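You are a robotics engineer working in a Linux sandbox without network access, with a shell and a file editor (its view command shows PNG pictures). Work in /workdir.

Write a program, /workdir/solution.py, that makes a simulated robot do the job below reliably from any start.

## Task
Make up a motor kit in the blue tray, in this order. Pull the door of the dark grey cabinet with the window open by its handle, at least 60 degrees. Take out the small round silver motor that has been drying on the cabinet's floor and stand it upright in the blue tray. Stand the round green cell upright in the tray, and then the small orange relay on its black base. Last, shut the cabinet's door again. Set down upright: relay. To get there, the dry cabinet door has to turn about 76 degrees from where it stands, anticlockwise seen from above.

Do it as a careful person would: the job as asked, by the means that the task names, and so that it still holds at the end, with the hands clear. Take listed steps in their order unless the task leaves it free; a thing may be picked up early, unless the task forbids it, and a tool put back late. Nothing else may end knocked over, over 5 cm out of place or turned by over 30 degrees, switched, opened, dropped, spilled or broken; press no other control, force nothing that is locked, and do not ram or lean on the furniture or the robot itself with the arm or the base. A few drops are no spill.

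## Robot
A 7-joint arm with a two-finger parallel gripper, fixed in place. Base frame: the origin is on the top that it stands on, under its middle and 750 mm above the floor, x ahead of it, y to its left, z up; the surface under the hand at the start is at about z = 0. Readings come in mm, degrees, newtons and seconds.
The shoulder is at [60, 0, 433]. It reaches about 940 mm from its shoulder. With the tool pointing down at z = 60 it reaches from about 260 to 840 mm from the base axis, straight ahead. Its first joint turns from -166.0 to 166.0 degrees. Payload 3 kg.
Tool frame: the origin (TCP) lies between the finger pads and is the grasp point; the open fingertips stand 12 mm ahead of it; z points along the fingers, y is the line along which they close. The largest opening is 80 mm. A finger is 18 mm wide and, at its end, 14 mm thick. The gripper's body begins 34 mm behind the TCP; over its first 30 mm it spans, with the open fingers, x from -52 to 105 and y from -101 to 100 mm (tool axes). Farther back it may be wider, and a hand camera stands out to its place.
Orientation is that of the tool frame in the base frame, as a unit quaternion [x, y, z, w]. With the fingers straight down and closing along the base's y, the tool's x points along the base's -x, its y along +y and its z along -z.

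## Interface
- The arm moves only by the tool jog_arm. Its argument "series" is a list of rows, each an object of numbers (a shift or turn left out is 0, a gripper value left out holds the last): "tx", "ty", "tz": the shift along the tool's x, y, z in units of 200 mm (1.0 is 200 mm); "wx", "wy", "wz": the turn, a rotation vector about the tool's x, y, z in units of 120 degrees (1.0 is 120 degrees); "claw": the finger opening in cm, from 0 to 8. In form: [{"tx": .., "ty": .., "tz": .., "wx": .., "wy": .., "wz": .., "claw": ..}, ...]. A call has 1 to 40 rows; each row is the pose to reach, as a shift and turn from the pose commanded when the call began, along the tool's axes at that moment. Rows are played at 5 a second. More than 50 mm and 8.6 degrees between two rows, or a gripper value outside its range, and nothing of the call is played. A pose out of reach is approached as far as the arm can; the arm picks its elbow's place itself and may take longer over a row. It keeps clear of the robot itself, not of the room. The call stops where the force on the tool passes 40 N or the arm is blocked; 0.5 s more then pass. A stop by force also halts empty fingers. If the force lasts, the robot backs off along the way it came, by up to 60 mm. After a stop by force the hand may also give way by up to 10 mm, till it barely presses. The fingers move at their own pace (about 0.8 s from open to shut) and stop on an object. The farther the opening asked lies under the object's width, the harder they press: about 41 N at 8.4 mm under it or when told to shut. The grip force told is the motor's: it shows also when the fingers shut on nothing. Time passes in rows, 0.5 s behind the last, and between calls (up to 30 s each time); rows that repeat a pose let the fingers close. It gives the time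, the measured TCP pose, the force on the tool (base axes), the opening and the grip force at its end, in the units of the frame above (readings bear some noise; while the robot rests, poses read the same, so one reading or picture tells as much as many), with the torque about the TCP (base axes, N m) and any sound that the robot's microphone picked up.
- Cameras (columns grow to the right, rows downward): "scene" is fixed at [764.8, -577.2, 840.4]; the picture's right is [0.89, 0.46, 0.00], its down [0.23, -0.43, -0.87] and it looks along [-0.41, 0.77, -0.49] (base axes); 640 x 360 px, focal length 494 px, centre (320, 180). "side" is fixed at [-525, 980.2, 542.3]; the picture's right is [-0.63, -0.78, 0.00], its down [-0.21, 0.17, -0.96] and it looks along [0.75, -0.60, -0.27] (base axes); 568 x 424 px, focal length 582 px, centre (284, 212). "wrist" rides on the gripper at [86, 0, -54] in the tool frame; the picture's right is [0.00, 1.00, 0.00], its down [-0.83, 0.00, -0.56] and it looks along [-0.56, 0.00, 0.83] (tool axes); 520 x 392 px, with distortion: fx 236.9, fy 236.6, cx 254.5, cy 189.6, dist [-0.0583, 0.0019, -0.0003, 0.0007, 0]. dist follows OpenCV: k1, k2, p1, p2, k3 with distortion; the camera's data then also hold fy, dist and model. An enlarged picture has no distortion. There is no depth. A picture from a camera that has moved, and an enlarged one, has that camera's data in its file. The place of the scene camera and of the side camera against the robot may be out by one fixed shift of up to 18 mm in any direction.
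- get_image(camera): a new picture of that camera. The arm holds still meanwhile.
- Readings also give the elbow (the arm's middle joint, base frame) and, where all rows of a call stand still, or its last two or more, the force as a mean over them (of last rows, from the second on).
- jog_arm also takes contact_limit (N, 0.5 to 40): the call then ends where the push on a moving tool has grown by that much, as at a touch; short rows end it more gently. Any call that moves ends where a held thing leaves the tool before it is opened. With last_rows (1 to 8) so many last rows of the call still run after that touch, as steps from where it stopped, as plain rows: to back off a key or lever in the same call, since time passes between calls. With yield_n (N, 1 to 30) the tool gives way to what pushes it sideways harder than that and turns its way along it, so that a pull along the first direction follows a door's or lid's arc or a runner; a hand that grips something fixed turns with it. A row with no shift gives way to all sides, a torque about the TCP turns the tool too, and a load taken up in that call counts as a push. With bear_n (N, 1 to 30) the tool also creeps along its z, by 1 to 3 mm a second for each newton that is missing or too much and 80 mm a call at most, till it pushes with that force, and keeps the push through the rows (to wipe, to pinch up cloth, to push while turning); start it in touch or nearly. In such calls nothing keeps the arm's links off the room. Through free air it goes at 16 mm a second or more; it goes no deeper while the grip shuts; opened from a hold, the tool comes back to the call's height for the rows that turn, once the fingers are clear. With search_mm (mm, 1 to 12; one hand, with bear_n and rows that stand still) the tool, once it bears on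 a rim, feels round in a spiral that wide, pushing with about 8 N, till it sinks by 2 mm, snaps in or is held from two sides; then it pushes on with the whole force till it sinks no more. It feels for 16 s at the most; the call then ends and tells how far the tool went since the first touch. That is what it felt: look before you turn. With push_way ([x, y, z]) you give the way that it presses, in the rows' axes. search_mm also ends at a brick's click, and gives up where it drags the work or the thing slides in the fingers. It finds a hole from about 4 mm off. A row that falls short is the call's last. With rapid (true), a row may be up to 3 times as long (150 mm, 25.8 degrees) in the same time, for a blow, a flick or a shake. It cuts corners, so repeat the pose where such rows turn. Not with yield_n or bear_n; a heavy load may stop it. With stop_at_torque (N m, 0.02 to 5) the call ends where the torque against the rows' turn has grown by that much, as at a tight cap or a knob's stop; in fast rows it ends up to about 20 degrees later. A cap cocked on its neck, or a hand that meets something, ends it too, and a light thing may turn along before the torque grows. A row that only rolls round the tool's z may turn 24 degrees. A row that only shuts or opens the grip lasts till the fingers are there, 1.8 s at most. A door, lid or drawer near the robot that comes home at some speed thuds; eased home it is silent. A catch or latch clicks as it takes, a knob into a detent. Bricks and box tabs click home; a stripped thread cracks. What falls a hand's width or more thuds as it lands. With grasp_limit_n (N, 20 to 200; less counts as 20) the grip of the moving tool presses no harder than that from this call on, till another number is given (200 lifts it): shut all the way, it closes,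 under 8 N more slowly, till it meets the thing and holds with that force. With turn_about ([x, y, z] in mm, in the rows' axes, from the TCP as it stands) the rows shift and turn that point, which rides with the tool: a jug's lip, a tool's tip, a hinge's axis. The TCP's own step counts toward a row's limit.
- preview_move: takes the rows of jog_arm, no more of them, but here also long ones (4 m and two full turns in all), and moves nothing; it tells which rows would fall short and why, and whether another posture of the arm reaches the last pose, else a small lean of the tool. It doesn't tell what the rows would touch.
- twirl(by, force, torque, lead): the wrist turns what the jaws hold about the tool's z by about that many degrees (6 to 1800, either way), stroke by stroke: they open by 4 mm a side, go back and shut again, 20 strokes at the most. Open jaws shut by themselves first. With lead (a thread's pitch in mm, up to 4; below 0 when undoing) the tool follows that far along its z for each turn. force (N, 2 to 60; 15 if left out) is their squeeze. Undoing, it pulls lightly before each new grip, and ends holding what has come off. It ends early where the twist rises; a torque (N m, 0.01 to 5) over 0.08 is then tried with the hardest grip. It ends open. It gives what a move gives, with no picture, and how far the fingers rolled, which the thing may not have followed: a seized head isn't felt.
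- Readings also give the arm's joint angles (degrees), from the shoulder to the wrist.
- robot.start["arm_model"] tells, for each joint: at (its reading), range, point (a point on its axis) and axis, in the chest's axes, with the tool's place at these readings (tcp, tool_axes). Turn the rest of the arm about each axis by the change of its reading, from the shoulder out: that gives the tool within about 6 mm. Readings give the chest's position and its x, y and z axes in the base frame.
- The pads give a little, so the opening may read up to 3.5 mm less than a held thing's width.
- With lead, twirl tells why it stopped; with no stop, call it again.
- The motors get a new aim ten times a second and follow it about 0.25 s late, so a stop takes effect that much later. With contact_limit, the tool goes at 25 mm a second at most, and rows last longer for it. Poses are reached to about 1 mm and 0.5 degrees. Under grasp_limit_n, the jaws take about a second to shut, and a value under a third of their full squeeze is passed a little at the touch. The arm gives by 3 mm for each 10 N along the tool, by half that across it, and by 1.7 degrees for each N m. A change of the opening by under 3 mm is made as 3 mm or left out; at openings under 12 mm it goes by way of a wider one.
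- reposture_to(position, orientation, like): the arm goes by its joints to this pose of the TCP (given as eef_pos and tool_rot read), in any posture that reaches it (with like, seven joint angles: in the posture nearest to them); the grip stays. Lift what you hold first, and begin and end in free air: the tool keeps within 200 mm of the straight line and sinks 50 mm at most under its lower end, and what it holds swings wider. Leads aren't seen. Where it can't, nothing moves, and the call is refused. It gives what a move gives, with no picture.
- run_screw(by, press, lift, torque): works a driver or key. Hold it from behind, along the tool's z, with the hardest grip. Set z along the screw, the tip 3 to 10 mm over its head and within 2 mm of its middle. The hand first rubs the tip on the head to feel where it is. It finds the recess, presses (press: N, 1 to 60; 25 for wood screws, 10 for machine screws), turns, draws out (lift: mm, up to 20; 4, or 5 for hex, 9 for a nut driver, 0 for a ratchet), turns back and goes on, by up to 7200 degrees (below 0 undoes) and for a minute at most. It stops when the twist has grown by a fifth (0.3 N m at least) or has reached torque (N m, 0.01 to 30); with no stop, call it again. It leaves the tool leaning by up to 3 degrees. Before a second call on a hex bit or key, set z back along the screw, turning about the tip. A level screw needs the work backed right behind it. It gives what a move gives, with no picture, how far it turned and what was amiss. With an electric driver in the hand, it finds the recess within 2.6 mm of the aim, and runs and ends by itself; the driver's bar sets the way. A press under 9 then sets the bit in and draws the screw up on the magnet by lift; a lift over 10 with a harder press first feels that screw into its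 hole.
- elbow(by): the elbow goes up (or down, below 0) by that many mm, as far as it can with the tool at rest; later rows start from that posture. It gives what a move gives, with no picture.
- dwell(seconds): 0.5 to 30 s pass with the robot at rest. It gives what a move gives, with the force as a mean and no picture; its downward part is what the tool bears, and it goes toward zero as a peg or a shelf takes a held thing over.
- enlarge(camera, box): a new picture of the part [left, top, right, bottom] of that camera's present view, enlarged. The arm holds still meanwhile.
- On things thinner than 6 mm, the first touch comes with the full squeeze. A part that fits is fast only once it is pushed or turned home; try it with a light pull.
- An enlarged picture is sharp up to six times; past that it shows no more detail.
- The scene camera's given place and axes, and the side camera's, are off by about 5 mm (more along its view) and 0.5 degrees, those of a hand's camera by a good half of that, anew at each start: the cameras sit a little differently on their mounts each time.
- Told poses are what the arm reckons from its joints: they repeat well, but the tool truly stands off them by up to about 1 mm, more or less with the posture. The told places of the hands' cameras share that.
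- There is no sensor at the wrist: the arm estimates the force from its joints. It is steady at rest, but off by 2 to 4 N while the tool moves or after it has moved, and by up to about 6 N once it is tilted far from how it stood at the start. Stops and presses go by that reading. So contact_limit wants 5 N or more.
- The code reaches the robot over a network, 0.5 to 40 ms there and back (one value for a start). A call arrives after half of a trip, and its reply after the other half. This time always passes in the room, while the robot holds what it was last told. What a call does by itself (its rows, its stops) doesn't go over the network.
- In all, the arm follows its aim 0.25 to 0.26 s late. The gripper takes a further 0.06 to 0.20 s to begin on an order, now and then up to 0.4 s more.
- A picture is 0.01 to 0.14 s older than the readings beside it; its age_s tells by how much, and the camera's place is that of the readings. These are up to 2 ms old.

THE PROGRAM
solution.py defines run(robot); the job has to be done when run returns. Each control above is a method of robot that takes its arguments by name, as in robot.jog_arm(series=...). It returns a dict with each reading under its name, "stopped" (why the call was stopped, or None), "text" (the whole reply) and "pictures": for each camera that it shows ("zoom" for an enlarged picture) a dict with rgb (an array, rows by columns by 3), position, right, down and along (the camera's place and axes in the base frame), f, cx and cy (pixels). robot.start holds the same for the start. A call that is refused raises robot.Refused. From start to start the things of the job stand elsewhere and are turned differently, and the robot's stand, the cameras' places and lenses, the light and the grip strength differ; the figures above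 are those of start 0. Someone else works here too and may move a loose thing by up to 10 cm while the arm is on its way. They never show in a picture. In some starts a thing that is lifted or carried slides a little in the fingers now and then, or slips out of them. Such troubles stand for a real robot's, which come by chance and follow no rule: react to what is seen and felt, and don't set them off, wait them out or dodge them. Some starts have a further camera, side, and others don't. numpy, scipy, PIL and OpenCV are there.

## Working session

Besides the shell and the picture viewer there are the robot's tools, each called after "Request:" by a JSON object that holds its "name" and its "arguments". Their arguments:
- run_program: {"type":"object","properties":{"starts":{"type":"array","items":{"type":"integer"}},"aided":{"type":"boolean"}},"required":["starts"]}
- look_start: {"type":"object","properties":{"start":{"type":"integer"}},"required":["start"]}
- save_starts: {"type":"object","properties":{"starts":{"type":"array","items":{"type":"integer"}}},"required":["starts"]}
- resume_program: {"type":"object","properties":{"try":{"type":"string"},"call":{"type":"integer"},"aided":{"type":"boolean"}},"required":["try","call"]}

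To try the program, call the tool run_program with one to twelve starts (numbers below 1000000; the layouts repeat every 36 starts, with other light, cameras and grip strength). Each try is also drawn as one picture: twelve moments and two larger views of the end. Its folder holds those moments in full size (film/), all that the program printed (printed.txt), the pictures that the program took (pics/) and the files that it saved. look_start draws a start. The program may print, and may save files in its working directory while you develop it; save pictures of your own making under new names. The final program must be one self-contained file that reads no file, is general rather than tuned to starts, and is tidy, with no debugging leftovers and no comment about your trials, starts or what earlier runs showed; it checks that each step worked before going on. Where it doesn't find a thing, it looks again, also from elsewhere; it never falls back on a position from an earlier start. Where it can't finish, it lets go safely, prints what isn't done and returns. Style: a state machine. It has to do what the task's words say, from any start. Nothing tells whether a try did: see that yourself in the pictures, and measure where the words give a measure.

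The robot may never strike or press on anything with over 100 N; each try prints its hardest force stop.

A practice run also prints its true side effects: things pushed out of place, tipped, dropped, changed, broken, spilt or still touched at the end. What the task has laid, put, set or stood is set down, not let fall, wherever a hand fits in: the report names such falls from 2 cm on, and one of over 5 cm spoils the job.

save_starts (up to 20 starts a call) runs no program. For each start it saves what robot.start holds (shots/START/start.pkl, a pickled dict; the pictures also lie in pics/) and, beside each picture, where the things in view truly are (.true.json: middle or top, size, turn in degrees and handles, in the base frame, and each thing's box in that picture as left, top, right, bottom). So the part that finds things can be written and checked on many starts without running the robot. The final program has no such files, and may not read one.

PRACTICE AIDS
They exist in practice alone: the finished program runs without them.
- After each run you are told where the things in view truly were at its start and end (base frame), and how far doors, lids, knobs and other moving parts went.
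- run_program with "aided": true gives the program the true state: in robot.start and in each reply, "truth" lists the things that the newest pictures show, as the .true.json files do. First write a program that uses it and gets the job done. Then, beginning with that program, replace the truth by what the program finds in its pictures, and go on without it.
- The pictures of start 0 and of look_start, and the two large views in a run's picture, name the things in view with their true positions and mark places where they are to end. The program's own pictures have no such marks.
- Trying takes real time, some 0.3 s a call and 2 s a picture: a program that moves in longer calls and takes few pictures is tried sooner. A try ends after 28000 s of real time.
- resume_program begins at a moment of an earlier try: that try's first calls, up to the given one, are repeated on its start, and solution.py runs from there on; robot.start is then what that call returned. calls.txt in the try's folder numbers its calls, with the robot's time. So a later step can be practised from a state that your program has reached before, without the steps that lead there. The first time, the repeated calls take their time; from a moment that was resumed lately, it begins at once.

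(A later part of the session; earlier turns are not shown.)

Request:
{"name": "run_program", "arguments": {"starts": [36,38,40,51,52,59,60,63,64,67,45,54], "aided": true}}

```text
start 36: the program ran to its end; ended at 188 s after 108 calls; force stops 0; side effects: none; picture: runs/008_start36/film.png
truly, at the start (base frame, mm): dry cabinet door middle [504.0, 445.0, 250.0], turned to 0.0 degrees (shut 0.0, open 92.0); damp motor middle [502.0, 502.0, 125.0], turned -135.0 degrees; blue board tray top [368.0, 460.0, 3.0], turned -132.0 degrees; cell with a tab middle [345.0, 320.0, 25.0], turned -153.0 degrees; open relay middle [412.0, 278.0, 13.0], turned 63.0 degrees
truly, at the end (base frame, mm): dry cabinet door middle [504.0, 445.0, 250.0], turned to 0.0 degrees (shut 0.0, open 92.0); damp motor middle [337.0, 426.0, 28.0], turned -142.0 degrees; blue board tray top [368.0, 460.0, 3.0], turned -132.0 degrees; cell with a tab middle [329.0, 463.0, 28.0], turned -81.0 degrees; open relay middle [377.0, 475.0, 16.0], turned -161.0 degrees; blue board tray middle [368.0, 460.0, 15.0], turned -132.0 degrees; amplifier board middle [495.0, 269.0, 7.0], turned -135.0 degrees; salvage board middle [417.0, 191.0, 7.0], turned -135.0 degrees; dry cabinet power switch middle [409.0, 543.0, 45.0], turned to -7.0 degrees (shut -7.0, open 7.0); power resistor middle [342.0, 117.0, 5.0], turned -139.0 degrees; sleeved cell pack middle [573.0, 205.0, 10.0], turned -135.0 degrees; washed board middle [488.0, 120.0, 1.0], turned -135.0 degrees; dry cabinet middle [612.0, 548.0, 200.0], turned -45.0 degrees; wire spool middle [689.0, 513.0, 307.0], turned -45.0 degrees; test jig clamp lid middle [306.0, -23.0, 55.0], turned to -0.0 degrees (shut 0.0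, open 100.0); hot air station heat knob middle [569.0, 34.0, 60.0], turned to 0.0 degrees (shut 0.0, open 120.0)
truly, parts that move: dry cabinet door turns from 0 (shut) to 92 (open) degrees: 0 at the start, 0 to 75.9 on the way, 0 at the end; dry cabinet power switch turns from -7 (shut) to 7 (open) degrees: -7 at the start, -7 to -7 on the way, -7 at the end; test jig clamp lid turns from 0 (shut) to 100 (open) degrees: -0 at the start, -0 to -0 on the way, -0 at the end; hot air station heat knob turns from 0 (shut) to 120 (open) degrees: 0 at the start, 0 to 0 on the way, 0 at the end; hot air station power switch turns from -7 (shut) to 7 (open) degrees: -7 at the start, -7 to -7 on the way, -7 at the end; power supply power switch turns from -7 (shut) to 7 (open) degrees: -7 at the start, -7 to -7 on the way, -7 at the end; power supply voltage knob turns from 0 (shut) to 180 (open) degrees: 0 at the start, 0 to 0 on the way, 0 at the end; soldering station heat knob turns from 0 (shut) to 120 (open) degrees: 0 at the start, 0 to 0 on the way, 0 at the end
6.  17.   6.  30.] F [1.3, -1.0, 0.8] w 20.7 39.6 stopped in row 18: the force on the tool changed by as much as was asked; the commanded pose now lies on the row's line, as far along as the tool got ["stopped in row 18: the force on the tool changed by as much as was asked; the commanded pose now lies on the row's line, as far along as the tool got"] 
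   truth open relay [377.0, 475.0, 16.0] yaw -161.0 tilt 0 [3.0, 29.0]
CONTACT at [ 0.  -0.3 -0.1]
87 jog_ 156.5 [383.4 476.8  20.3] [ 72.  52. -12. 116.  17.   6.  29.] F [1.5, -0.7, 0.4] w 30.6 0.0   
88 jog_ 158.4 [376.5 475.3  85. ] [ 76.  42. -15. 123.  16.  10.  31.] F [-0.4, -1.5, -0.6] w 30.6 0.0   
STATE CHECK_KIT relay
90 repo 160.1 [344.7 430.7 198.3] [ 72.  22. -15. 127.   9.  41.  -2.] F [1.3, -1.4, -2.3] w 30.6 0.1   dq 0.9
VIEW close cost 2.7
STATE SHUT_DOOR relay
92 jog_ 161.0 [344.4 430.8 197.9] [ 72.  22. -15. 127.   9.  41.  -2.] F [1.1, -1.1, -2.8] w 30.6 0.0   
93 repo 163.9 [459.7 357.4 487.8] [ 55.  -3. -16. 113.  10.  73. -56.] F [0.1, 0.1, -3.5] w 30.6 0.1   dq 3.2
94 repo 166.0 [584.3 242.5 430.1] [ 43.   9. -23. 107.  15.  71. -80.] F [0.0, -1.0, 0.2] w 30.6 0.0   dq 3.2
95 repo 169.2 [390.8  90.2 301.6] [  29.   -2.  -28.  143.   27.   78. -155.] F [1.1, 0.1, -2.4] w 30.6 0.1   dq 0.5
SWING (45, 20, 20) cost 8.0
97 jog_ 171.7 [366.4 110.7 270.1] [  31.   -1.  -26.  148.   30.   72. -156.] F [1.2, -2.2, -3.3] w 30.6 0.1   
98 jog_ 172.8 [366.5 110.8 270. ] [  31.   -2.  -26.  148.   30.   71. -156.] F [1.2, -0.5, -2.7] w 9.9 40.5   
99 jog_ 174.9 [321.9 187.3 270. ] [  36.  -11.  -20.  160.   47.   58. -144.] F [0.7, -2.5, -2.6] w 9.9 39.9   
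100 jog_ 177.0 [299.2 272.7 269.9] [  46.  -13.  -10.  164.   74.   43. -138.] F [2.6, -2.2, -1.2] w 9.9 40.4   
101 jog_ 179.1 [299.4 362.  269.9] [  54.   -5.   -0.  155.  104.   29. -137.] F [3.3, -2.5, 0.4] w 9.9 39.7   
102 jog_ 181.2 [323.2 448.  269.8] [  58.    8.    4.  138.  127.   15. -141.] F [2.5, -4.6, -0.3] w 9.9 39.6   
103 jog_ 183.3 [367.9 523.1 269.9] [  67.   21.   -3.  116.  149.    3. -149.] F [2.4, -5.8, 0.8] w 9.9 39.8  ['heard: click'] 
104 jog_ 184.6 [368.3 525.2 270.7] [  67.   22.   -3.  116.  148.    3. -148.] F [0.6, -3.2, 0.2] w 32.0 0.2   
105 jog_ 186.1 [355.  495.8 301.3] [  66.   14.   -2.  122.  146.    1. -147.] F [0.1, -2.3, 0.1] w 32.0 0.0   
STATE STAND_CLEAR relay
107 repo 187.5 [355.6 322.6 268. ] [  48.    5.   10.  140.  138.  -10. -128.] F [1.6, -0.2, -0.1] w 32.0 0.0   dq 6.5
VIEW cabinet cost 0.6

start 38: the program crashed; ended at 96 s after 54 calls; force stops 0; side effects: none; picture: runs/008_start38/film.png
truly, at the start (base frame, mm): dry cabinet door middle [504.0, 445.0, 250.0], turned to 0.0 degrees (shut 0.0, open 92.0); damp motor middle [502.0, 502.0, 125.0], turned -135.0 degrees; blue board tray top [341.0, 468.0, 3.0], turned -56.0 degrees; cell with a tab middle [241.0, 268.0, 25.0], turned -18.0 degrees; open relay middle [472.0, 362.0, 13.0], turned -159.0 degrees; hot air wand middle [619.0, -18.0, 225.0], turned -135.0 degrees; hot air wand lead middle [587.0, -73.0, 119.0]; hot air station heat knob middle [569.0, 34.0, 60.0], turned to 0.0 degrees (shut 0.0, open 120.0); hot air station middle [654.0, -10.0, 100.0], turned -135.0 degrees; soldering iron middle [802.0, 164.0, 223.0], turned -135.0 degrees; power supply power switch middle [439.0, -103.0, 40.0], turned to -7.0 degrees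 (shut -7.0, open 7.0); hot air station power switch middle [629.0, 88.0, 40.0], turned to -7.0 degrees (shut -7.0, open 7.0); test jig clamp lid middle [306.0, -23.0, 55.0], turned to -0.0 degrees (shut 0.0, open 100.0); power supply voltage knob middle [388.0, -147.0, 52.0], turned to 0.0 degrees (shut 0.0, open 180.0); washed board middle [488.0, 120.0, 1.0], turned -135.0 degrees; power supply middle [456.0, -209.0, 65.0], turned -135.0 degrees
truly, at the end (base frame, mm): dry cabinet door middle [475.0, 225.0, 250.0], turned to 75.6 degrees (shut 0.0, open 92.0); damp motor middle [329.0, 487.0, 28.0], turned -170.0 degrees; blue board tray top [341.0, 468.0, 3.0], turned -56.0 degrees; cell with a tab middle [301.0, 230.0, 25.0], turned -21.0 degrees; open relay middle [472.0, 362.0, 13.0], turned -159.0 degrees; power resistor middle [342.0, 117.0, 5.0], turned -139.0 degrees; salvage board middle [417.0, 191.0, 7.0], turned -135.0 degrees; blue board tray middle [341.0, 468.0, 15.0], turned -56.0 degrees; amplifier board middle [495.0, 269.0, 7.0], turned -135.0 degrees; washed board middle [488.0, 120.0, 1.0], turned -135.0 degrees; test jig clamp lid middle [306.0, -23.0, 55.0], turned to -0.0 degrees (shut 0.0, open 100.0); test jig middle [311.0, -28.0, 20.0], turned -135.0 degrees; dry cabinet power switch middle [409.0, 543.0, 45.0], turned to -7.0 degrees (shut -7.0, open 7.0); lamp module middle [156.0, -57.0, 4.0], turned -135.0 degrees; hot air station heat knob middle [569.0, 34.0, 60.0], turned to 0.0 degrees (shut 0.0, open 120.0); power supply power switch middle [439.0, -103.0, 40.0], turned to -7.0 degrees (shut -7.0, open 7.0)
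truly, parts that move: dry cabinet door turns from 0 (shut) to 92 (open) degrees: 0 at the start, 0 to 75.6 on the way, 75.6 at the end; hot air station heat knob turns from 0 (shut) to 120 (open) degrees: 0 at the start, 0 to 0 on the way, 0 at the end; power supply power switch turns from -7 (shut) to 7 (open) degrees: -7 at the start, -7 to -7 on the way, -7 at the end; hot air station power switch turns from -7 (shut) to 7 (open) degrees: -7 at the start, -7 to -7 on the way, -7 at the end; test jig clamp lid turns from 0 (shut) to 100 (open) degrees: -0 at the start, -0 to -0 on the way, -0 at the end; power supply voltage knob turns from 0 (shut) to 180 (open) degrees: 0 at the start, 0 to 0 on the way, 0 at the end; dry cabinet power switch turns from -7 (shut) to 7 (open) degrees: -7 at the start, -7 to -7 on the way, -7 at the end; soldering station heat knob turns from 0 (shut) to 120 (open) degrees: 0 at the start, 0 to 0 on the way, 0 at the end
 141.0]
39 repo 70.7 [328.4 487.1  98.9] [105.  50. -30. 128.  48.  -8.  20.] F [0.3, 0.3, 1.8] w 27.3 39.2   dq 5.3
   truth damp motor [330.0, 487.0, 100.0] yaw -171.0 tilt 1 [75.0, 124.0]
PLACE [-23.   0.   3.] cost 7.8
   truth damp motor [329.0, 487.0, 100.0] yaw -171.0 tilt 1 [75.0, 124.0]
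41 jog_ 72.5 [328.  487.   48.8] [ 99.  56. -23. 123.  47. -12.  21.] F [-1.4, 2.2, 0.8] w 27.3 39.4   
   truth damp motor [329.0, 487.0, 50.0] yaw -170.0 tilt 0 [25.0, 74.0]
42 jog_ 76.7 [328.1 487.2  26.6] [ 97.  59. -21. 120.  47. -14.  22.] F [-2.7, 0.8, 0.4] w 27.3 39.4 stopped in row 18: the force on the tool changed by as much as was asked; the commanded pose now lies on the row's line, as far along as the tool got ["stopped in row 18: the force on the tool changed by as much as was asked; the commanded pose now lies on the row's line, as far along as the tool got"] 
   truth damp motor [329.0, 487.0, 28.0] yaw -170.0 tilt 0 [3.0, 52.0]
CONTACT at [-0.   0.1 -0.4]
44 jog_ 78.2 [328.1 487.2  26.5] [ 97.  59. -21. 120.  47. -14.  22.] F [-2.7, 1.0, -0.1] w 41.3 0.2   
45 jog_ 80.2 [308.6 480.4  86.4] [106.  50. -27. 129.  49. -10.  21.] F [-2.3, 0.6, 1.1] w 41.3 0.1   
STATE LOCATE cell
47 repo 81.7 [303.6 377.1 136.2] [112.  33. -38. 146.  46.   5.  -0.] F [-0.4, 0.2, 1.3] w 41.3 0.1   dq 2.8
48 repo 82.9 [230.2 255.5 143. ] [117.  16. -49. 162.  44.  22. -24.] F [1.9, 0.5, 1.0] w 41.3 0.1   dq 3.6
VIEW close cost 2.9
STATE PICK cell
50 jog_ 89.5 [230.3 255.5 142.8] [117.  16. -49. 162.  44.  22. -24.] F [1.8, 0.4, 0.5] w 50.3 0.1   
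51 repo 91.2 [240.7 267.6 101.3] [106.  28. -32. 155.  87.  14.   9.] F [0.3, -0.8, 0.6] w 50.3 0.0   dq 5.1
PICK cell 0 31 24.0 cost 1.5
53 jog_ 94.8 [240.7 268.   30.5] [103.  44. -27. 145. 107.  19.  -7.] F [1.4, -0.6, -0.6] w 50.3 0.0   
   truth cell with a tab [301.0, 230.0, 25.0] yaw -21.0 tilt 0 [0.0, 50.0]
54 jog_ 96.3 [240.6 268.1  30.4] [103.  44. -26. 145. 106.  19.  -6.] F [0.3, 0.4, -0.1] w 0.0 29.4   
SETBACK missed
Traceback (most recent call last):
  File "solution.py", line 950, in run
    try: j.run()
         ~~~~~^^
  File "solution.py", line 734, in run
    state = getattr(self, state.name.lower())()
  File "solution.py", line 783, in pick
    raise Setback("missed")
<run_path>.Setback: missed

start 40: the program ran to its end; ended at 219 s after 114 calls; force stops 0; side effects: none; picture: runs/008_start40/film.png
truly, at the start (base frame, mm): dry cabinet door middle [671.0, -42.0, 250.0], turned to 0.0 degrees (shut 0.0, open 92.0); damp motor middle [710.0, 0.0, 125.0], turned 180.0 degrees; blue board tray top [491.0, -20.0, 3.0], turned -171.0 degrees; cell with a tab middle [403.0, 136.0, 25.0], turned 75.0 degrees; open relay middle [232.0, 115.0, 13.0], turned 81.0 degrees; wire spool middle [850.0, -125.0, 307.0], turned -90.0 degrees
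truly, at the end (base frame, mm): dry cabinet door middle [671.0, -42.0, 250.0], turned to 0.0 degrees (shut 0.0, open 92.0); damp motor middle [509.0, 12.0, 28.0], turned 79.0 degrees; blue board tray top [491.0, -20.0, 3.0], turned -171.0 degrees; cell with a tab middle [518.0, -46.0, 28.0], turned 24.0 degrees; open relay middle [462.0, -25.0, 16.0], turned -171.0 degrees; blue board tray middle [491.0, -20.0, 15.0], turned -171.0 degrees; amplifier board middle [540.0, -160.0, 7.0], turned 180.0 degrees; salvage board middle [430.0, -160.0, 7.0], turned 180.0 degrees; dry cabinet power switch middle [673.0, 95.0, 45.0], turned to -7.0 degrees (shut -7.0, open 7.0); power resistor middle [325.0, -160.0, 5.0], turned 176.0 degrees; sleeved cell pack middle [550.0, -260.0, 10.0], turned 180.0 degrees; washed board middle [430.0, -260.0, 1.0], turned 180.0 degrees; circuit board middle [850.0, 25.0, 285.0], turned -90.0 degrees; dry cabinet middle [820.0, -45.0, 200.0], turned -90.0 degrees; wire spool middle [850.0, -125.0, 307.0], turned -90.0 degrees; test jig clamp lid middle [200.0, -233.0, 55.0], turned to -0.0 degrees (shut 0.0, open 100.0)
truly, parts that move: dry cabinet door turns from 0 (shut) to 92 (open) degrees: 0 at the start, 0 to 76 on the way, 0 at the end; dry cabinet power switch turns from -7 (shut) to 7 (open) degrees: -7 at the start, -7 to -7 on the way, -7 at the end; test jig clamp lid turns from 0 (shut) to 100 (open) degrees: -0 at the start, -0 to -0 on the way, -0 at the end; hot air station heat knob turns from 0 (shut) to 120 (open) degrees: 0 at the start, 0 to 0 on the way, 0 at the end; power supply power switch turns from -7 (shut) to 7 (open) degrees: -7 at the start, -7 to -7 on the way, -7 at the end; hot air station power switch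 turns from -7 (shut) to 7 (open) degrees: -7 at the start, -7 to -7 on the way, -7 at the end; soldering station heat knob turns from 0 (shut) to 120 (open) degrees: 0 at the start, 0 to 0 on the way, 0 at the end; soldering station power switch turns from -7 (shut) to 7 (open) degrees: -7 at the start, -7 to -7 on the way, -7 at the end
s the tool got"] 
   truth open relay [462.0, -25.0, 16.0] yaw -171.0 tilt 1 [3.0, 30.0]
CONTACT at [ 0.3 -0.   3.2]
91 jog_ 183.7 [468.6 -23.6  23.7] [  28.   45.  -18.  132.  116.   13. -108.] F [-0.2, -0.1, -0.3] w 29.8 0.2   
   truth open relay [462.0, -25.0, 16.0] yaw -171.0 tilt 0 [3.0, 29.0]
92 jog_ 185.6 [460.8 -25.8  85.3] [  27.   33.  -17.  141.  104.    9. -100.] F [2.0, -0.1, -1.2] w 29.8 0.1   
STATE CHECK_KIT relay
94 repo 187.6 [492.7 -13.7 121.6] [ 25.  25. -20. 143.  61.  17. -56.] F [0.3, -0.1, 0.5] w 29.8 0.0   dq 2.2
95 repo 189.4 [475.  -19.5 153.1] [ 26.  18. -26. 146.  18.  28. -13.] F [0.9, 0.0, -1.4] w 29.8 0.0   dq 1.4
VIEW close cost 1.4
STATE SHUT_DOOR relay
97 jog_ 190.4 [475.  -19.4 153. ] [ 26.  18. -26. 146.  18.  28. -13.] F [0.8, -0.1, -1.4] w 32.8 0.1   
98 repo 194.3 [486.9  39.8 429.5] [ 20. -11. -22. 130.  16.  78. -63.] F [-1.0, -0.1, -1.1] w 32.8 0.0   dq 0.6
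99 repo 196.8 [ 341.3 -175.1  440.2] [ -14.  -14.  -31.  132.   19.  101. -136.] F [0.7, 2.5, -1.3] w 32.8 0.0   dq 0.4
100 repo 198.0 [ 349.6 -214.7  339. ] [ -23.   -3.  -27.  138.   24.   84. -156.] F [-0.9, -0.2, 0.4] w 32.8 0.2   dq 0.4
101 repo 198.9 [ 341.1 -213.4  301.9] [ -23.    1.  -27.  139.   24.   81. -159.] F [-1.0, 1.5, -0.2] w 32.8 0.0   dq 1.0
SWING (45, 20, 20) cost 8.2
103 jog_ 201.5 [ 336.2 -181.1  269.7] [ -22.    2.  -25.  145.   27.   75. -160.] F [0.4, 0.2, -0.3] w 32.8 0.0   
104 jog_ 202.8 [ 337.3 -181.3  269.8] [ -22.    2.  -25.  145.   27.   74. -160.] F [3.7, -0.3, -1.2] w 9.8 41.5   
105 jog_ 205.0 [359.9 -96.  269.9] [ -17.  -10.  -20.  158.   42.   62. -147.] F [3.5, -2.8, -0.7] w 9.8 41.7   
106 jog_ 207.1 [404.1 -18.7 269.9] [  -7.  -14.  -12.  165.   66.   47. -139.] F [2.8, -2.6, 1.2] w 9.8 40.5   
107 jog_ 209.2 [467.1  44.1 269.9] [   3.   -8.   -2.  159.   96.   32. -137.] F [1.4, -3.5, 0.5] w 9.8 40.9   
108 jog_ 211.4 [543.7  87.8 270.1] [   8.    4.    4.  144.  121.   18. -140.] F [0.2, -5.2, 5.8] w 9.8 41.1   
109 jog_ 213.5 [630.2 110.2 269.9] [  15.   17.   -0.  123.  144.    6. -147.] F [0.3, -3.8, 4.4] w 9.8 41.2  ['heard: click'] 
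110 jog_ 215.1 [630.4 110.3 269.9] [  15.   17.   -0.  123.  144.    6. -147.] F [-1.1, -0.6, -0.6] w 31.9 0.0   
111 jog_ 216.6 [601.8 100.4 299.9] [  14.   10.    2.  129.  140.    4. -143.] F [0.8, -0.2, -1.2] w 31.9 0.0   
STATE STAND_CLEAR relay
113 repo 218.7 [479.9 -23.2 267.8] [  4.  -1.   7. 151. 107.  -5. -97.] F [0.7, -0.2, -0.6] w 31.9 0.0   dq 12.9
VIEW cabinet cost 0.8

start 51: the program ran to its end; ended at 238 s after 126 calls; force stops 0; side effects: none; picture: runs/008_start51/film.png
truly, at the start (base frame, mm): dry cabinet door middle [445.0, -504.0, 250.0], turned to 0.0 degrees (shut 0.0, open 92.0); damp motor middle [502.0, -502.0, 125.0], turned 135.0 degrees; blue board tray top [291.0, -172.0, 3.0], turned 33.0 degrees; cell with a tab middle [92.0, -274.0, 25.0], turned -13.0 degrees; open relay middle [103.0, -192.0, 13.0], turned 64.0 degrees
truly, at the end (base frame, mm): dry cabinet door middle [445.0, -504.0, 250.0], turned to 0.0 degrees (shut 0.0, open 92.0); damp motor middle [288.0, -210.0, 28.0], turned -66.0 degrees; blue board tray top [291.0, -172.0, 3.0], turned 33.0 degrees; cell with a tab middle [252.0, -197.0, 28.0], turned 133.0 degrees; open relay middle [312.0, -158.0, 16.0], turned -131.0 degrees; amplifier board middle [269.0, -495.0, 7.0], turned 135.0 degrees; salvage board middle [191.0, -417.0, 7.0], turned 135.0 degrees; dry cabinet power switch middle [543.0, -409.0, 45.0], turned to -7.0 degrees (shut -7.0, open 7.0); blue board tray middle [291.0, -172.0, 15.0], turned 33.0 degrees; power resistor middle [117.0, -343.0, 5.0], turned 131.0 degrees; sleeved cell pack middle [205.0, -573.0, 10.0], turned 135.0 degrees; washed board middle [120.0, -488.0, 1.0], turned 135.0 degrees; circuit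 board middle [619.0, -583.0, 285.0], turned -135.0 degrees; dry cabinet middle [548.0, -612.0, 200.0], turned -135.0 degrees; wire spool middle [513.0, -689.0, 307.0], turned -135.0 degrees; test jig clamp lid middle [-24.0, -306.0, 55.0], turned to -0.0 degrees (shut 0.0, open 100.0)
truly, parts that move: dry cabinet door turns from 0 (shut) to 92 (open) degrees: 0 at the start, 0 to 83.4 on the way, 0 at the end; dry cabinet power switch turns from -7 (shut) to 7 (open) degrees: -7 at the start, -7 to -7 on the way, -7 at the end; test jig clamp lid turns from 0 (shut) to 100 (open) degrees: -0 at the start, -0 to -0 on the way, -0 at the end; hot air station heat knob turns from 0 (shut) to 120 (open) degrees: 0 at the start, 0 to 0 on the way, 0 at the end; hot air station power switch turns from -7 (shut) to 7 (open) degrees: -7 at the start, -7 to -7 on the way, -7 at the end; soldering station heat knob turns from 0 (shut) to 120 (open) degrees: 0 at the start, 0 to 0 on the way, 0 at the end; soldering station power switch turns from -7 (shut) to 7 (open) degrees: -7 at the start, -7 to -7 on the way, -7 at the end; power supply power switch turns from -7 (shut) to 7 (open) degrees: -7 at the start, -7 to -7 on the way, -7 at the end
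] w 30.7 0.0   
102 jog_ 202.6 [ 315.3 -154.7   84.4] [ -58.   25.   15.  155.  -90.   16. -181.] F [0.9, -1.3, -0.2] w 30.7 0.0   
STATE CHECK_KIT relay
104 repo 205.6 [ 314.2 -195.8  116.7] [-56.  18.  16. 156. -50.  27. -90.] F [0.2, -0.8, 0.1] w 30.7 0.0   dq 2.3
105 repo 208.5 [ 307.  -181.3  152.2] [-56.  11.  18. 156.  -9.  38.   2.] F [0.4, -2.3, -0.5] w 30.7 0.1   dq 3.7
VIEW close cost 3.9
STATE SHUT_DOOR relay
107 jog_ 209.4 [ 307.  -181.4  152.1] [-56.  11.  18. 156. -10.  38.   2.] F [0.4, -2.3, -0.5] w 30.7 0.0   
108 repo 212.1 [ 292.9 -291.4  265.4] [-65.   0.  13. 143.   1.  62. -38.] F [0.4, -1.2, -1.0] w 30.7 0.1   dq 0.9
109 repo 213.8 [ 253.8 -344.3  415.9] [-68. -10.   2. 130.  10.  85. -76.] F [-0.3, -1.2, -1.0] w 30.7 0.0   dq 3.4
110 repo 215.8 [ 133.6 -427.5  448.7] [ -79.  -10.  -12.  128.   26.   82. -132.] F [0.4, 0.4, -1.2] w 30.7 0.1   dq 5.5
111 repo 216.9 [  71.7 -409.   373.8] [ -81.   -6.  -18.  134.   23.   78. -150.] F [0.9, -0.9, 2.1] w 30.7 0.0   dq 5.3
112 repo 217.8 [  54.9 -413.2  327.2] [ -81.    1.  -19.  133.   23.   75. -151.] F [0.4, -1.0, 0.7] w 30.7 0.1   dq 8.8
SWING (35, 40, 0) cost 6.8
114 jog_ 220.3 [  75.1 -397.6  289.5] [ -80.    2.  -18.  138.   25.   69. -152.] F [0.3, -1.9, 0.7] w 30.7 0.0   
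115 jog_ 221.6 [  75.1 -397.6  289.4] [ -80.    2.  -18.  138.   25.   69. -152.] F [0.8, -1.8, 0.7] w 10.0 40.6   
116 jog_ 223.8 [ 153.3 -337.5  289.3] [ -74.  -12.  -14.  156.   37.   55. -136.] F [-1.6, -2.2, 1.3] w 10.0 40.3   
117 jog_ 225.8 [ 245.3 -302.8  288.9] [ -63.  -19.   -4.  166.   58.   38. -121.] F [-1.7, -0.3, 0.2] w 10.0 40.1   
118 jog_ 228.0 [ 343.3 -296.5  289.1] [ -52.  -12.    8.  160.   86.   19. -112.] F [-2.9, -2.0, 3.7] w 10.0 40.1   
119 jog_ 230.1 [ 439.1 -318.8  289.1] [ -45.    4.   14.  142.  106.    0. -108.] F [-3.6, -4.2, 3.6] w 10.0 39.6   
120 jog_ 232.2 [ 520.7 -364.6  289.2] [ -50.   22.   25.  117.  112.  -20. -102.] F [-14.6, 5.6, 4.9] w 10.0 39.7  ['heard: click'] 
121 jog_ 233.7 [ 520.7 -364.6  289.2] [ -50.   22.   25.  117.  112.  -20. -102.] F [-0.6, 0.9, 0.8] w 31.8 0.1   
122 jog_ 235.2 [ 510.1 -351.9  325.5] [ -58.   18.   34.  118.  120.  -22. -112.] F [-0.6, -0.7, -0.4] w 31.8 0.0   
STATE STAND_CLEAR relay
124 repo 236.7 [ 448.6 -366.9  340.2] [ -62.    8.   31.  129.  119.  -15. -110.] F [0.6, -0.4, 1.5] w 31.8 0.0   dq 1.2
125 repo 238.0 [ 322.5 -354.9  267.3] [-64.   0.  23. 152.  91.  -2. -88.] F [1.8, -0.6, 0.8] w 31.8 0.0   dq 4.0
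VIEW cabinet cost 1.0

start 52: the program crashed; ended at 106 s after 61 calls; force stops 0; side effects: none; picture: runs/008_start52/film.png
truly, at the start (base frame, mm): dry cabinet door middle [515.0, -575.0, 250.0], turned to 0.0 degrees (shut 0.0, open 92.0); damp motor middle [573.0, -573.0, 125.0], turned 135.0 degrees; blue board tray top [520.0, -429.0, 3.0], turned -172.0 degrees; cell with a tab middle [107.0, -497.0, 25.0], turned 155.0 degrees; open relay middle [245.0, -207.0, 13.0], turned 42.0 degrees; hot air wand middle [53.0, -689.0, 225.0], turned 135.0 degrees; hot air wand lead middle [-2.0, -658.0, 119.0]; black meter probe middle [-225.0, -411.0, 170.0], turned 136.0 degrees; power supply middle [-138.0, -527.0, 65.0], turned 135.0 degrees; hot air station plug middle [-97.0, -797.0, 125.0], turned 135.0 degrees; power supply power switch middle [-33.0, -509.0, 40.0], turned to -7.0 degrees (shut -7.0, open 7.0); power supply voltage knob middle [-77.0, -458.0, 52.0], turned to 0.0 degrees (shut 0.0, open 180.0); hot air station heat knob middle [105.0, -640.0, 60.0], turned to 0.0 degrees (shut 0.0, open 120.0); black probe lead middle [-293.0, -424.0, 163.0]; hot air station middle [60.0, -725.0, 100.0], turned 135.0 degrees; power supply plug middle [-295.0, -599.0, 125.0], turned 135.0 degrees
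truly, at the end (base frame, mm): dry cabinet door middle [294.0, -547.0, 250.0], turned to 76.1 degrees (shut 0.0, open 92.0); damp motor middle [544.0, -425.0, 28.0], turned 104.0 degrees; blue board tray top [520.0, -429.0, 3.0], turned -172.0 degrees; cell with a tab middle [169.0, -462.0, 25.0], turned 158.0 degrees; open relay middle [245.0, -207.0, 13.0], turned 42.0 degrees; washed board middle [191.0, -559.0, 1.0], turned 135.0 degrees; power resistor middle [187.0, -413.0, 5.0], turned 131.0 degrees; test jig middle [42.0, -382.0, 20.0], turned 135.0 degrees; test jig clamp lid middle [47.0, -377.0, 55.0], turned to -0.0 degrees (shut 0.0, open 100.0); power supply power switch middle [-33.0, -509.0, 40.0], turned to -7.0 degrees (shut -7.0, open 7.0); hot air station heat knob middle [105.0, -640.0, 60.0], turned to 0.0 degrees (shut 0.0, open 120.0); salvage board middle [262.0, -488.0, 7.0], turned 135.0 degrees; power supply voltage knob middle [-77.0, -458.0, 52.0], turned to 0.0 degrees (shut 0.0, open 180.0); hot air station power switch middle [158.0, -700.0, 40.0], turned to -7.0 degrees (shut -7.0, open 7.0); hot air wand lead middle [-2.0, -658.0, 119.0]; sleeved cell pack middle [276.0, -643.0, 10.0], turned 135.0 degrees
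truly, parts that move: dry cabinet door turns from 0 (shut) to 92 (open) degrees: 0 at the start, 0 to 76.1 on the way, 76.1 at the end; power supply power switch turns from -7 (shut) to 7 (open) degrees: -7 at the start, -7 to -7 on the way, -7 at the end; power supply voltage knob turns from 0 (shut) to 180 (open) degrees: 0 at the start, 0 to 0 on the way, 0 at the end; hot air station heat knob turns from 0 (shut) to 120 (open) degrees: 0 at the start, 0 to 0 on the way, 0 at the end; hot air station power switch turns from -7 (shut) to 7 (open) degrees: -7 at the start, -7 to -7 on the way, -7 at the end; dry cabinet power switch turns from -7 (shut) to 7 (open) degrees: -7 at the start, -7 to -7 on the way, -7 at the end; test jig clamp lid turns from 0 (shut) to 100 (open) degrees: -0 at the start, -0 to -0 on the way, -0 at the end; soldering station heat knob turns from 0 (shut) to 120 (open) degrees: 0 at the start, 0 to 0 on the way, 0 at the end
 -407.    86.4] [-14.  52. -20. 118.  28. -11.  16.] F [0.8, 0.1, -1.1] w 41.4 0.1   
STATE LOCATE cell
45 repo 76.9 [ 469.5 -432.3  116. ] [-33.  39.  -9. 125.  20.  -4.   6.] F [1.7, 1.4, -0.5] w 41.4 0.0   dq 2.1
46 repo 78.2 [ 403.4 -450.   169.2] [-53.  27.   2. 133.   9.   4.  -2.] F [2.4, 0.7, -1.4] w 41.4 0.1   dq 1.1
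47 repo 79.5 [ 468.8 -523.4  374.9] [-65.  15.  13. 116.   9.  28.  -9.] F [3.1, 2.0, -2.4] w 41.4 0.0   dq 2.5
48 repo 81.5 [ 466.3 -522.1  607.9] [-82.   3.  29.  99.   7.  52. -16.] F [1.9, 0.6, -1.7] w 41.4 0.2   dq 0.4
49 repo 83.6 [ 269.6 -571.6  482.1] [-87.  -1.  17. 119.   3.  42. -23.] F [2.3, 1.3, -1.5] w 41.4 0.2   dq 12.9
50 repo 85.2 [  73.9 -519.8  364.4] [-113.   -6.   25.  140.   -1.   31.  -30.] F [0.9, -0.3, 0.0] w 41.4 0.2   dq 5.3
51 repo 87.3 [  87.3 -429.   172.6] [-123.   16.   31.  151.  -21.   14.  -25.] F [0.1, 0.6, -0.1] w 41.4 0.1   dq 1.3
52 repo 88.5 [  73.1 -459.9  134. ] [-116.   25.   21.  144.  -28.    9.  -22.] F [1.0, 0.4, -0.5] w 41.4 0.0   dq 2.2
VIEW close cost 7.6
STATE PICK cell
54 jog_ 95.5 [  73.3 -459.7  134. ] [-116.   25.   20.  144.  -28.    9.  -22.] F [1.1, 0.5, -0.5] w 50.4 0.0   
55 repo 97.0 [ 100.6 -418.3  129.3] [-125.   26.   28.  149.  -45.    8.    2.] F [1.0, 0.1, 0.2] w 50.4 0.0   dq 0.8
56 repo 98.3 [  20.3 -394.7   98.8] [-129.   29.   25.  146.  -54.   20.   28.] F [0.7, 0.6, 0.3] w 50.4 0.1   dq 3.9
57 repo 99.7 [  68.3 -471.4  117.2] [-128.   33.   33.  135.  -52.   27.   49.] F [0.1, 2.0, 0.6] w 50.4 0.1   dq 4.1
58 repo 100.7 [ 107.2 -497.2  101.3] [-129.   42.   38.  129.  -59.   28.   61.] F [-0.3, 0.8, 0.0] w 50.4 0.1   dq 4.1
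PICK cell 0 31 24.0 cost 7.1
60 jog_ 104.3 [ 107.4 -497.1   30.4] [-122.   51.   29.  123.  -67.   24.   67.] F [0.0, 1.4, -0.8] w 50.4 0.0   
   truth cell with a tab [169.0, -462.0, 25.0] yaw 158.0 tilt 0 [0.0, 50.0]
61 jog_ 105.8 [ 107.4 -497.1   30.4] [-122.   51.   29.  123.  -67.   24.   67.] F [0.0, 1.2, -0.9] w 0.0 31.5   
SETBACK missed
Traceback (most recent call last):
  File "solution.py", line 950, in run
    try: j.run()
         ~~~~~^^
  File "solution.py", line 734, in run
    state = getattr(self, state.name.lower())()
  File "solution.py", line 783, in pick
    raise Setback("missed")
<run_path>.Setback: missed

start 59: the program ran to its end; ended at 245 s after 127 calls; force stops 0; side effects: none; picture: runs/008_start59/film.png
truly, at the start (base frame, mm): dry cabinet door middle [504.0, 445.0, 250.0], turned to 0.0 degrees (shut 0.0, open 92.0); damp motor middle [502.0, 502.0, 125.0], turned -135.0 degrees; blue board tray top [384.0, 371.0, 3.0], turned 49.0 degrees; cell with a tab middle [395.0, 84.0, 25.0], turned 171.0 degrees; open relay middle [165.0, 269.0, 13.0], turned -103.0 degrees; hot air wand middle [619.0, -18.0, 225.0], turned -135.0 degrees; soldering iron middle [802.0, 164.0, 223.0], turned -135.0 degrees; hot air station heat knob middle [569.0, 34.0, 60.0], turned to 0.0 degrees (shut 0.0, open 120.0); hot air wand lead middle [587.0, -73.0, 119.0]; wire spool middle [689.0, 513.0, 307.0], turned -45.0 degrees
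truly, at the end (base frame, mm): dry cabinet door middle [504.0, 445.0, 250.0], turned to 0.0 degrees (shut 0.0, open 92.0); damp motor middle [410.0, 384.0, 28.0], turned 148.0 degrees; blue board tray top [384.0, 371.0, 3.0], turned 49.0 degrees; cell with a tab middle [362.0, 391.0, 28.0], turned 74.0 degrees; open relay middle [370.0, 354.0, 16.0], turned 80.0 degrees; blue board tray middle [384.0, 371.0, 15.0], turned 49.0 degrees; amplifier board middle [495.0, 269.0, 7.0], turned -135.0 degrees; salvage board middle [417.0, 191.0, 7.0], turned -135.0 degrees; power resistor middle [342.0, 117.0, 5.0], turned -139.0 degrees; sleeved cell pack middle [573.0, 205.0, 10.0], turned -135.0 degrees; washed board middle [488.0, 120.0, 1.0], turned -135.0 degrees; dry cabinet power switch middle [409.0, 543.0, 45.0], turned to -7.0 degrees (shut -7.0, open 7.0); wire spool middle [689.0, 513.0, 307.0], turned -45.0 degrees; dry cabinet middle [612.0, 548.0, 200.0], turned -45.0 degrees; hot air station heat knob middle [569.0, 34.0, 60.0], turned to 0.0 degrees (shut 0.0, open 120.0); circuit board middle [583.0, 619.0, 285.0], turned -45.0 degrees
truly, parts that move: dry cabinet door turns from 0 (shut) to 92 (open) degrees: 0 at the start, 0 to 68.2 on the way, 0 at the end; hot air station heat knob turns from 0 (shut) to 120 (open) degrees: 0 at the start, 0 to 0 on the way, 0 at the end; hot air station power switch turns from -7 (shut) to 7 (open) degrees: -7 at the start, -7 to -7 on the way, -7 at the end; soldering station heat knob turns from 0 (shut) to 120 (open) degrees: 0 at the start, 0 to 0 on the way, 0 at the end; dry cabinet power switch turns from -7 (shut) to 7 (open) degrees: -7 at the start, -7 to -7 on the way, -7 at the end; test jig clamp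 lid turns from 0 (shut) to 100 (open) degrees: -0 at the start, -0 to -0 on the way, -0 at the end; power supply power switch turns from -7 (shut) to 7 (open) degrees: -7 at the start, -7 to -7 on the way, -7 at the end; soldering station power switch turns from -7 (shut) to 7 (open) degrees: -7 at the start, -7 to -7 on the way, -7 at the end
was asked; the commanded pose now lies on the row's line, as far along as the tool got ["stopped in row 16: the force on the tool changed by as much as was asked; the commanded pose now lies on the row's line, as far along as the tool got"] 
   truth open relay [370.0, 354.0, 16.0] yaw 80.0 tilt 0 [3.0, 29.0]
CONTACT at [ 0.6 -0.2  1.5]
105 jog_ 209.7 [369.5 353.4  21.9] [ 38.  46.  16. 132.  48.  -9. -79.] F [1.3, 0.6, 1.1] w 29.7 0.0   
106 jog_ 211.6 [366.8 347.3  85.5] [ 43.  33.  11. 140.  48.  -2. -75.] F [0.2, -0.1, 1.0] w 29.7 0.0   
STATE CHECK_KIT relay
108 repo 214.5 [372.  359.4 152.8] [ 47.  22.   2. 135.   0.  32.   5.] F [0.1, 0.3, -0.5] w 29.7 0.0   dq 0.6
VIEW close cost 1.0
STATE SHUT_DOOR relay
110 jog_ 215.4 [372.  359.5 152.8] [ 47.  22.   2. 135.   0.  32.   5.] F [0.3, 0.4, -0.2] w 32.7 0.1   
111 repo 219.7 [390.5 399.4 494. ] [ 45.  -5.  -0. 115.  17.  75. -52.] F [-0.8, 0.6, 0.4] w 32.7 0.0   dq 5.9
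112 repo 222.3 [490.8 135.4 417.1] [  35.   -8.  -26.  129.   21.   74. -131.] F [0.5, 1.5, 0.2] w 32.7 0.1   dq 1.4
113 repo 223.6 [361.3 125.9 301.8] [  34.  -10.  -29.  152.   32.   70. -147.] F [0.9, 1.6, 0.2] w 32.7 0.3   dq 0.4
SWING (45, 20, 20) cost 7.8
115 jog_ 226.2 [340.2 148.9 270. ] [  36.   -7.  -27.  155.   38.   64. -149.] F [-0.1, 1.1, 0.7] w 32.7 0.0   
116 jog_ 227.5 [339.9 148.9 270.1] [  36.   -8.  -27.  156.   37.   64. -149.] F [-1.6, 0.6, 0.9] w 9.9 40.2   
117 jog_ 229.6 [308.8 222.2 270.1] [  43.  -13.  -19.  163.   57.   51. -140.] F [-0.9, -0.2, 1.0] w 9.9 40.0   
118 jog_ 231.7 [295.8 300.6 270. ] [  52.  -11.  -10.  162.   84.   37. -137.] F [2.7, 0.3, -0.6] w 9.9 39.9   
119 jog_ 233.8 [301.9 380.9 269.9] [  58.   -2.   -2.  152.  109.   26. -137.] F [1.2, -0.9, 2.2] w 9.9 39.9   
120 jog_ 236.0 [326.4 456.  270. ] [  62.    9.    1.  136.  128.   14. -141.] F [0.7, -1.0, 3.9] w 9.9 40.4   
121 jog_ 238.2 [368.  524.2 269.9] [  69.   22.   -5.  116.  146.    3. -145.] F [2.0, -0.7, 5.1] w 9.9 40.4  ['heard: click'] 
122 jog_ 240.4 [368.  524.2 269.8] [  69.   22.   -5.  116.  146.    3. -145.] F [-0.1, -0.3, 1.3] w 31.9 0.1   
123 jog_ 241.9 [354.3 496.  301.2] [  69.   14.   -6.  123.  146.    2. -145.] F [0.8, 0.3, 0.6] w 31.9 0.1   
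STATE STAND_CLEAR relay
125 repo 243.5 [394.7 386.8 287.7] [  64.    6.   -7.  138.  114.    3. -118.] F [-0.2, 1.2, 1.0] w 31.9 0.0   dq 2.4
126 repo 245.0 [395.1 292.5 268. ] [ 59.  -1.  -9. 153.  82.   4. -91.] F [1.0, 1.0, 1.0] w 31.9 0.0   dq 5.1
VIEW cabinet cost 1.7

start 60: the program ran to its end; ended at 218 s after 115 calls; force stops 0; side effects: none; picture: runs/008_start60/film.png
truly, at the start (base frame, mm): dry cabinet door middle [671.0, -42.0, 250.0], turned to 0.0 degrees (shut 0.0, open 92.0); damp motor middle [710.0, 0.0, 125.0], turned 180.0 degrees; blue board tray top [467.0, 67.0, 3.0], turned -65.0 degrees; cell with a tab middle [209.0, -135.0, 25.0], turned -127.0 degrees; open relay middle [311.0, -31.0, 13.0], turned 47.0 degrees
truly, at the end (base frame, mm): dry cabinet door middle [671.0, -42.0, 250.0], turned to 0.0 degrees (shut 0.0, open 92.0); damp motor middle [487.0, 26.0, 28.0], turned -85.0 degrees; blue board tray top [467.0, 67.0, 3.0], turned -65.0 degrees; cell with a tab middle [448.0, 110.0, 28.0], turned -55.0 degrees; open relay middle [467.0, 67.0, 16.0], turned 115.0 degrees; blue board tray middle [467.0, 67.0, 15.0], turned -65.0 degrees; amplifier board middle [540.0, -160.0, 7.0], turned 180.0 degrees; salvage board middle [430.0, -160.0, 7.0], turned 180.0 degrees; dry cabinet power switch middle [673.0, 95.0, 45.0], turned to -7.0 degrees (shut -7.0, open 7.0); power resistor middle [325.0, -160.0, 5.0], turned 176.0 degrees; sleeved cell pack middle [550.0, -260.0, 10.0], turned 180.0 degrees; washed board middle [430.0, -260.0, 1.0], turned 180.0 degrees; circuit board middle [850.0, 25.0, 285.0], turned -90.0 degrees; dry cabinet middle [820.0, -45.0, 200.0], turned -90.0 degrees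; wire spool middle [850.0, -125.0, 307.0], turned -90.0 degrees; test jig clamp lid middle [200.0, -233.0, 55.0], turned to -0.0 degrees (shut 0.0, open 100.0)
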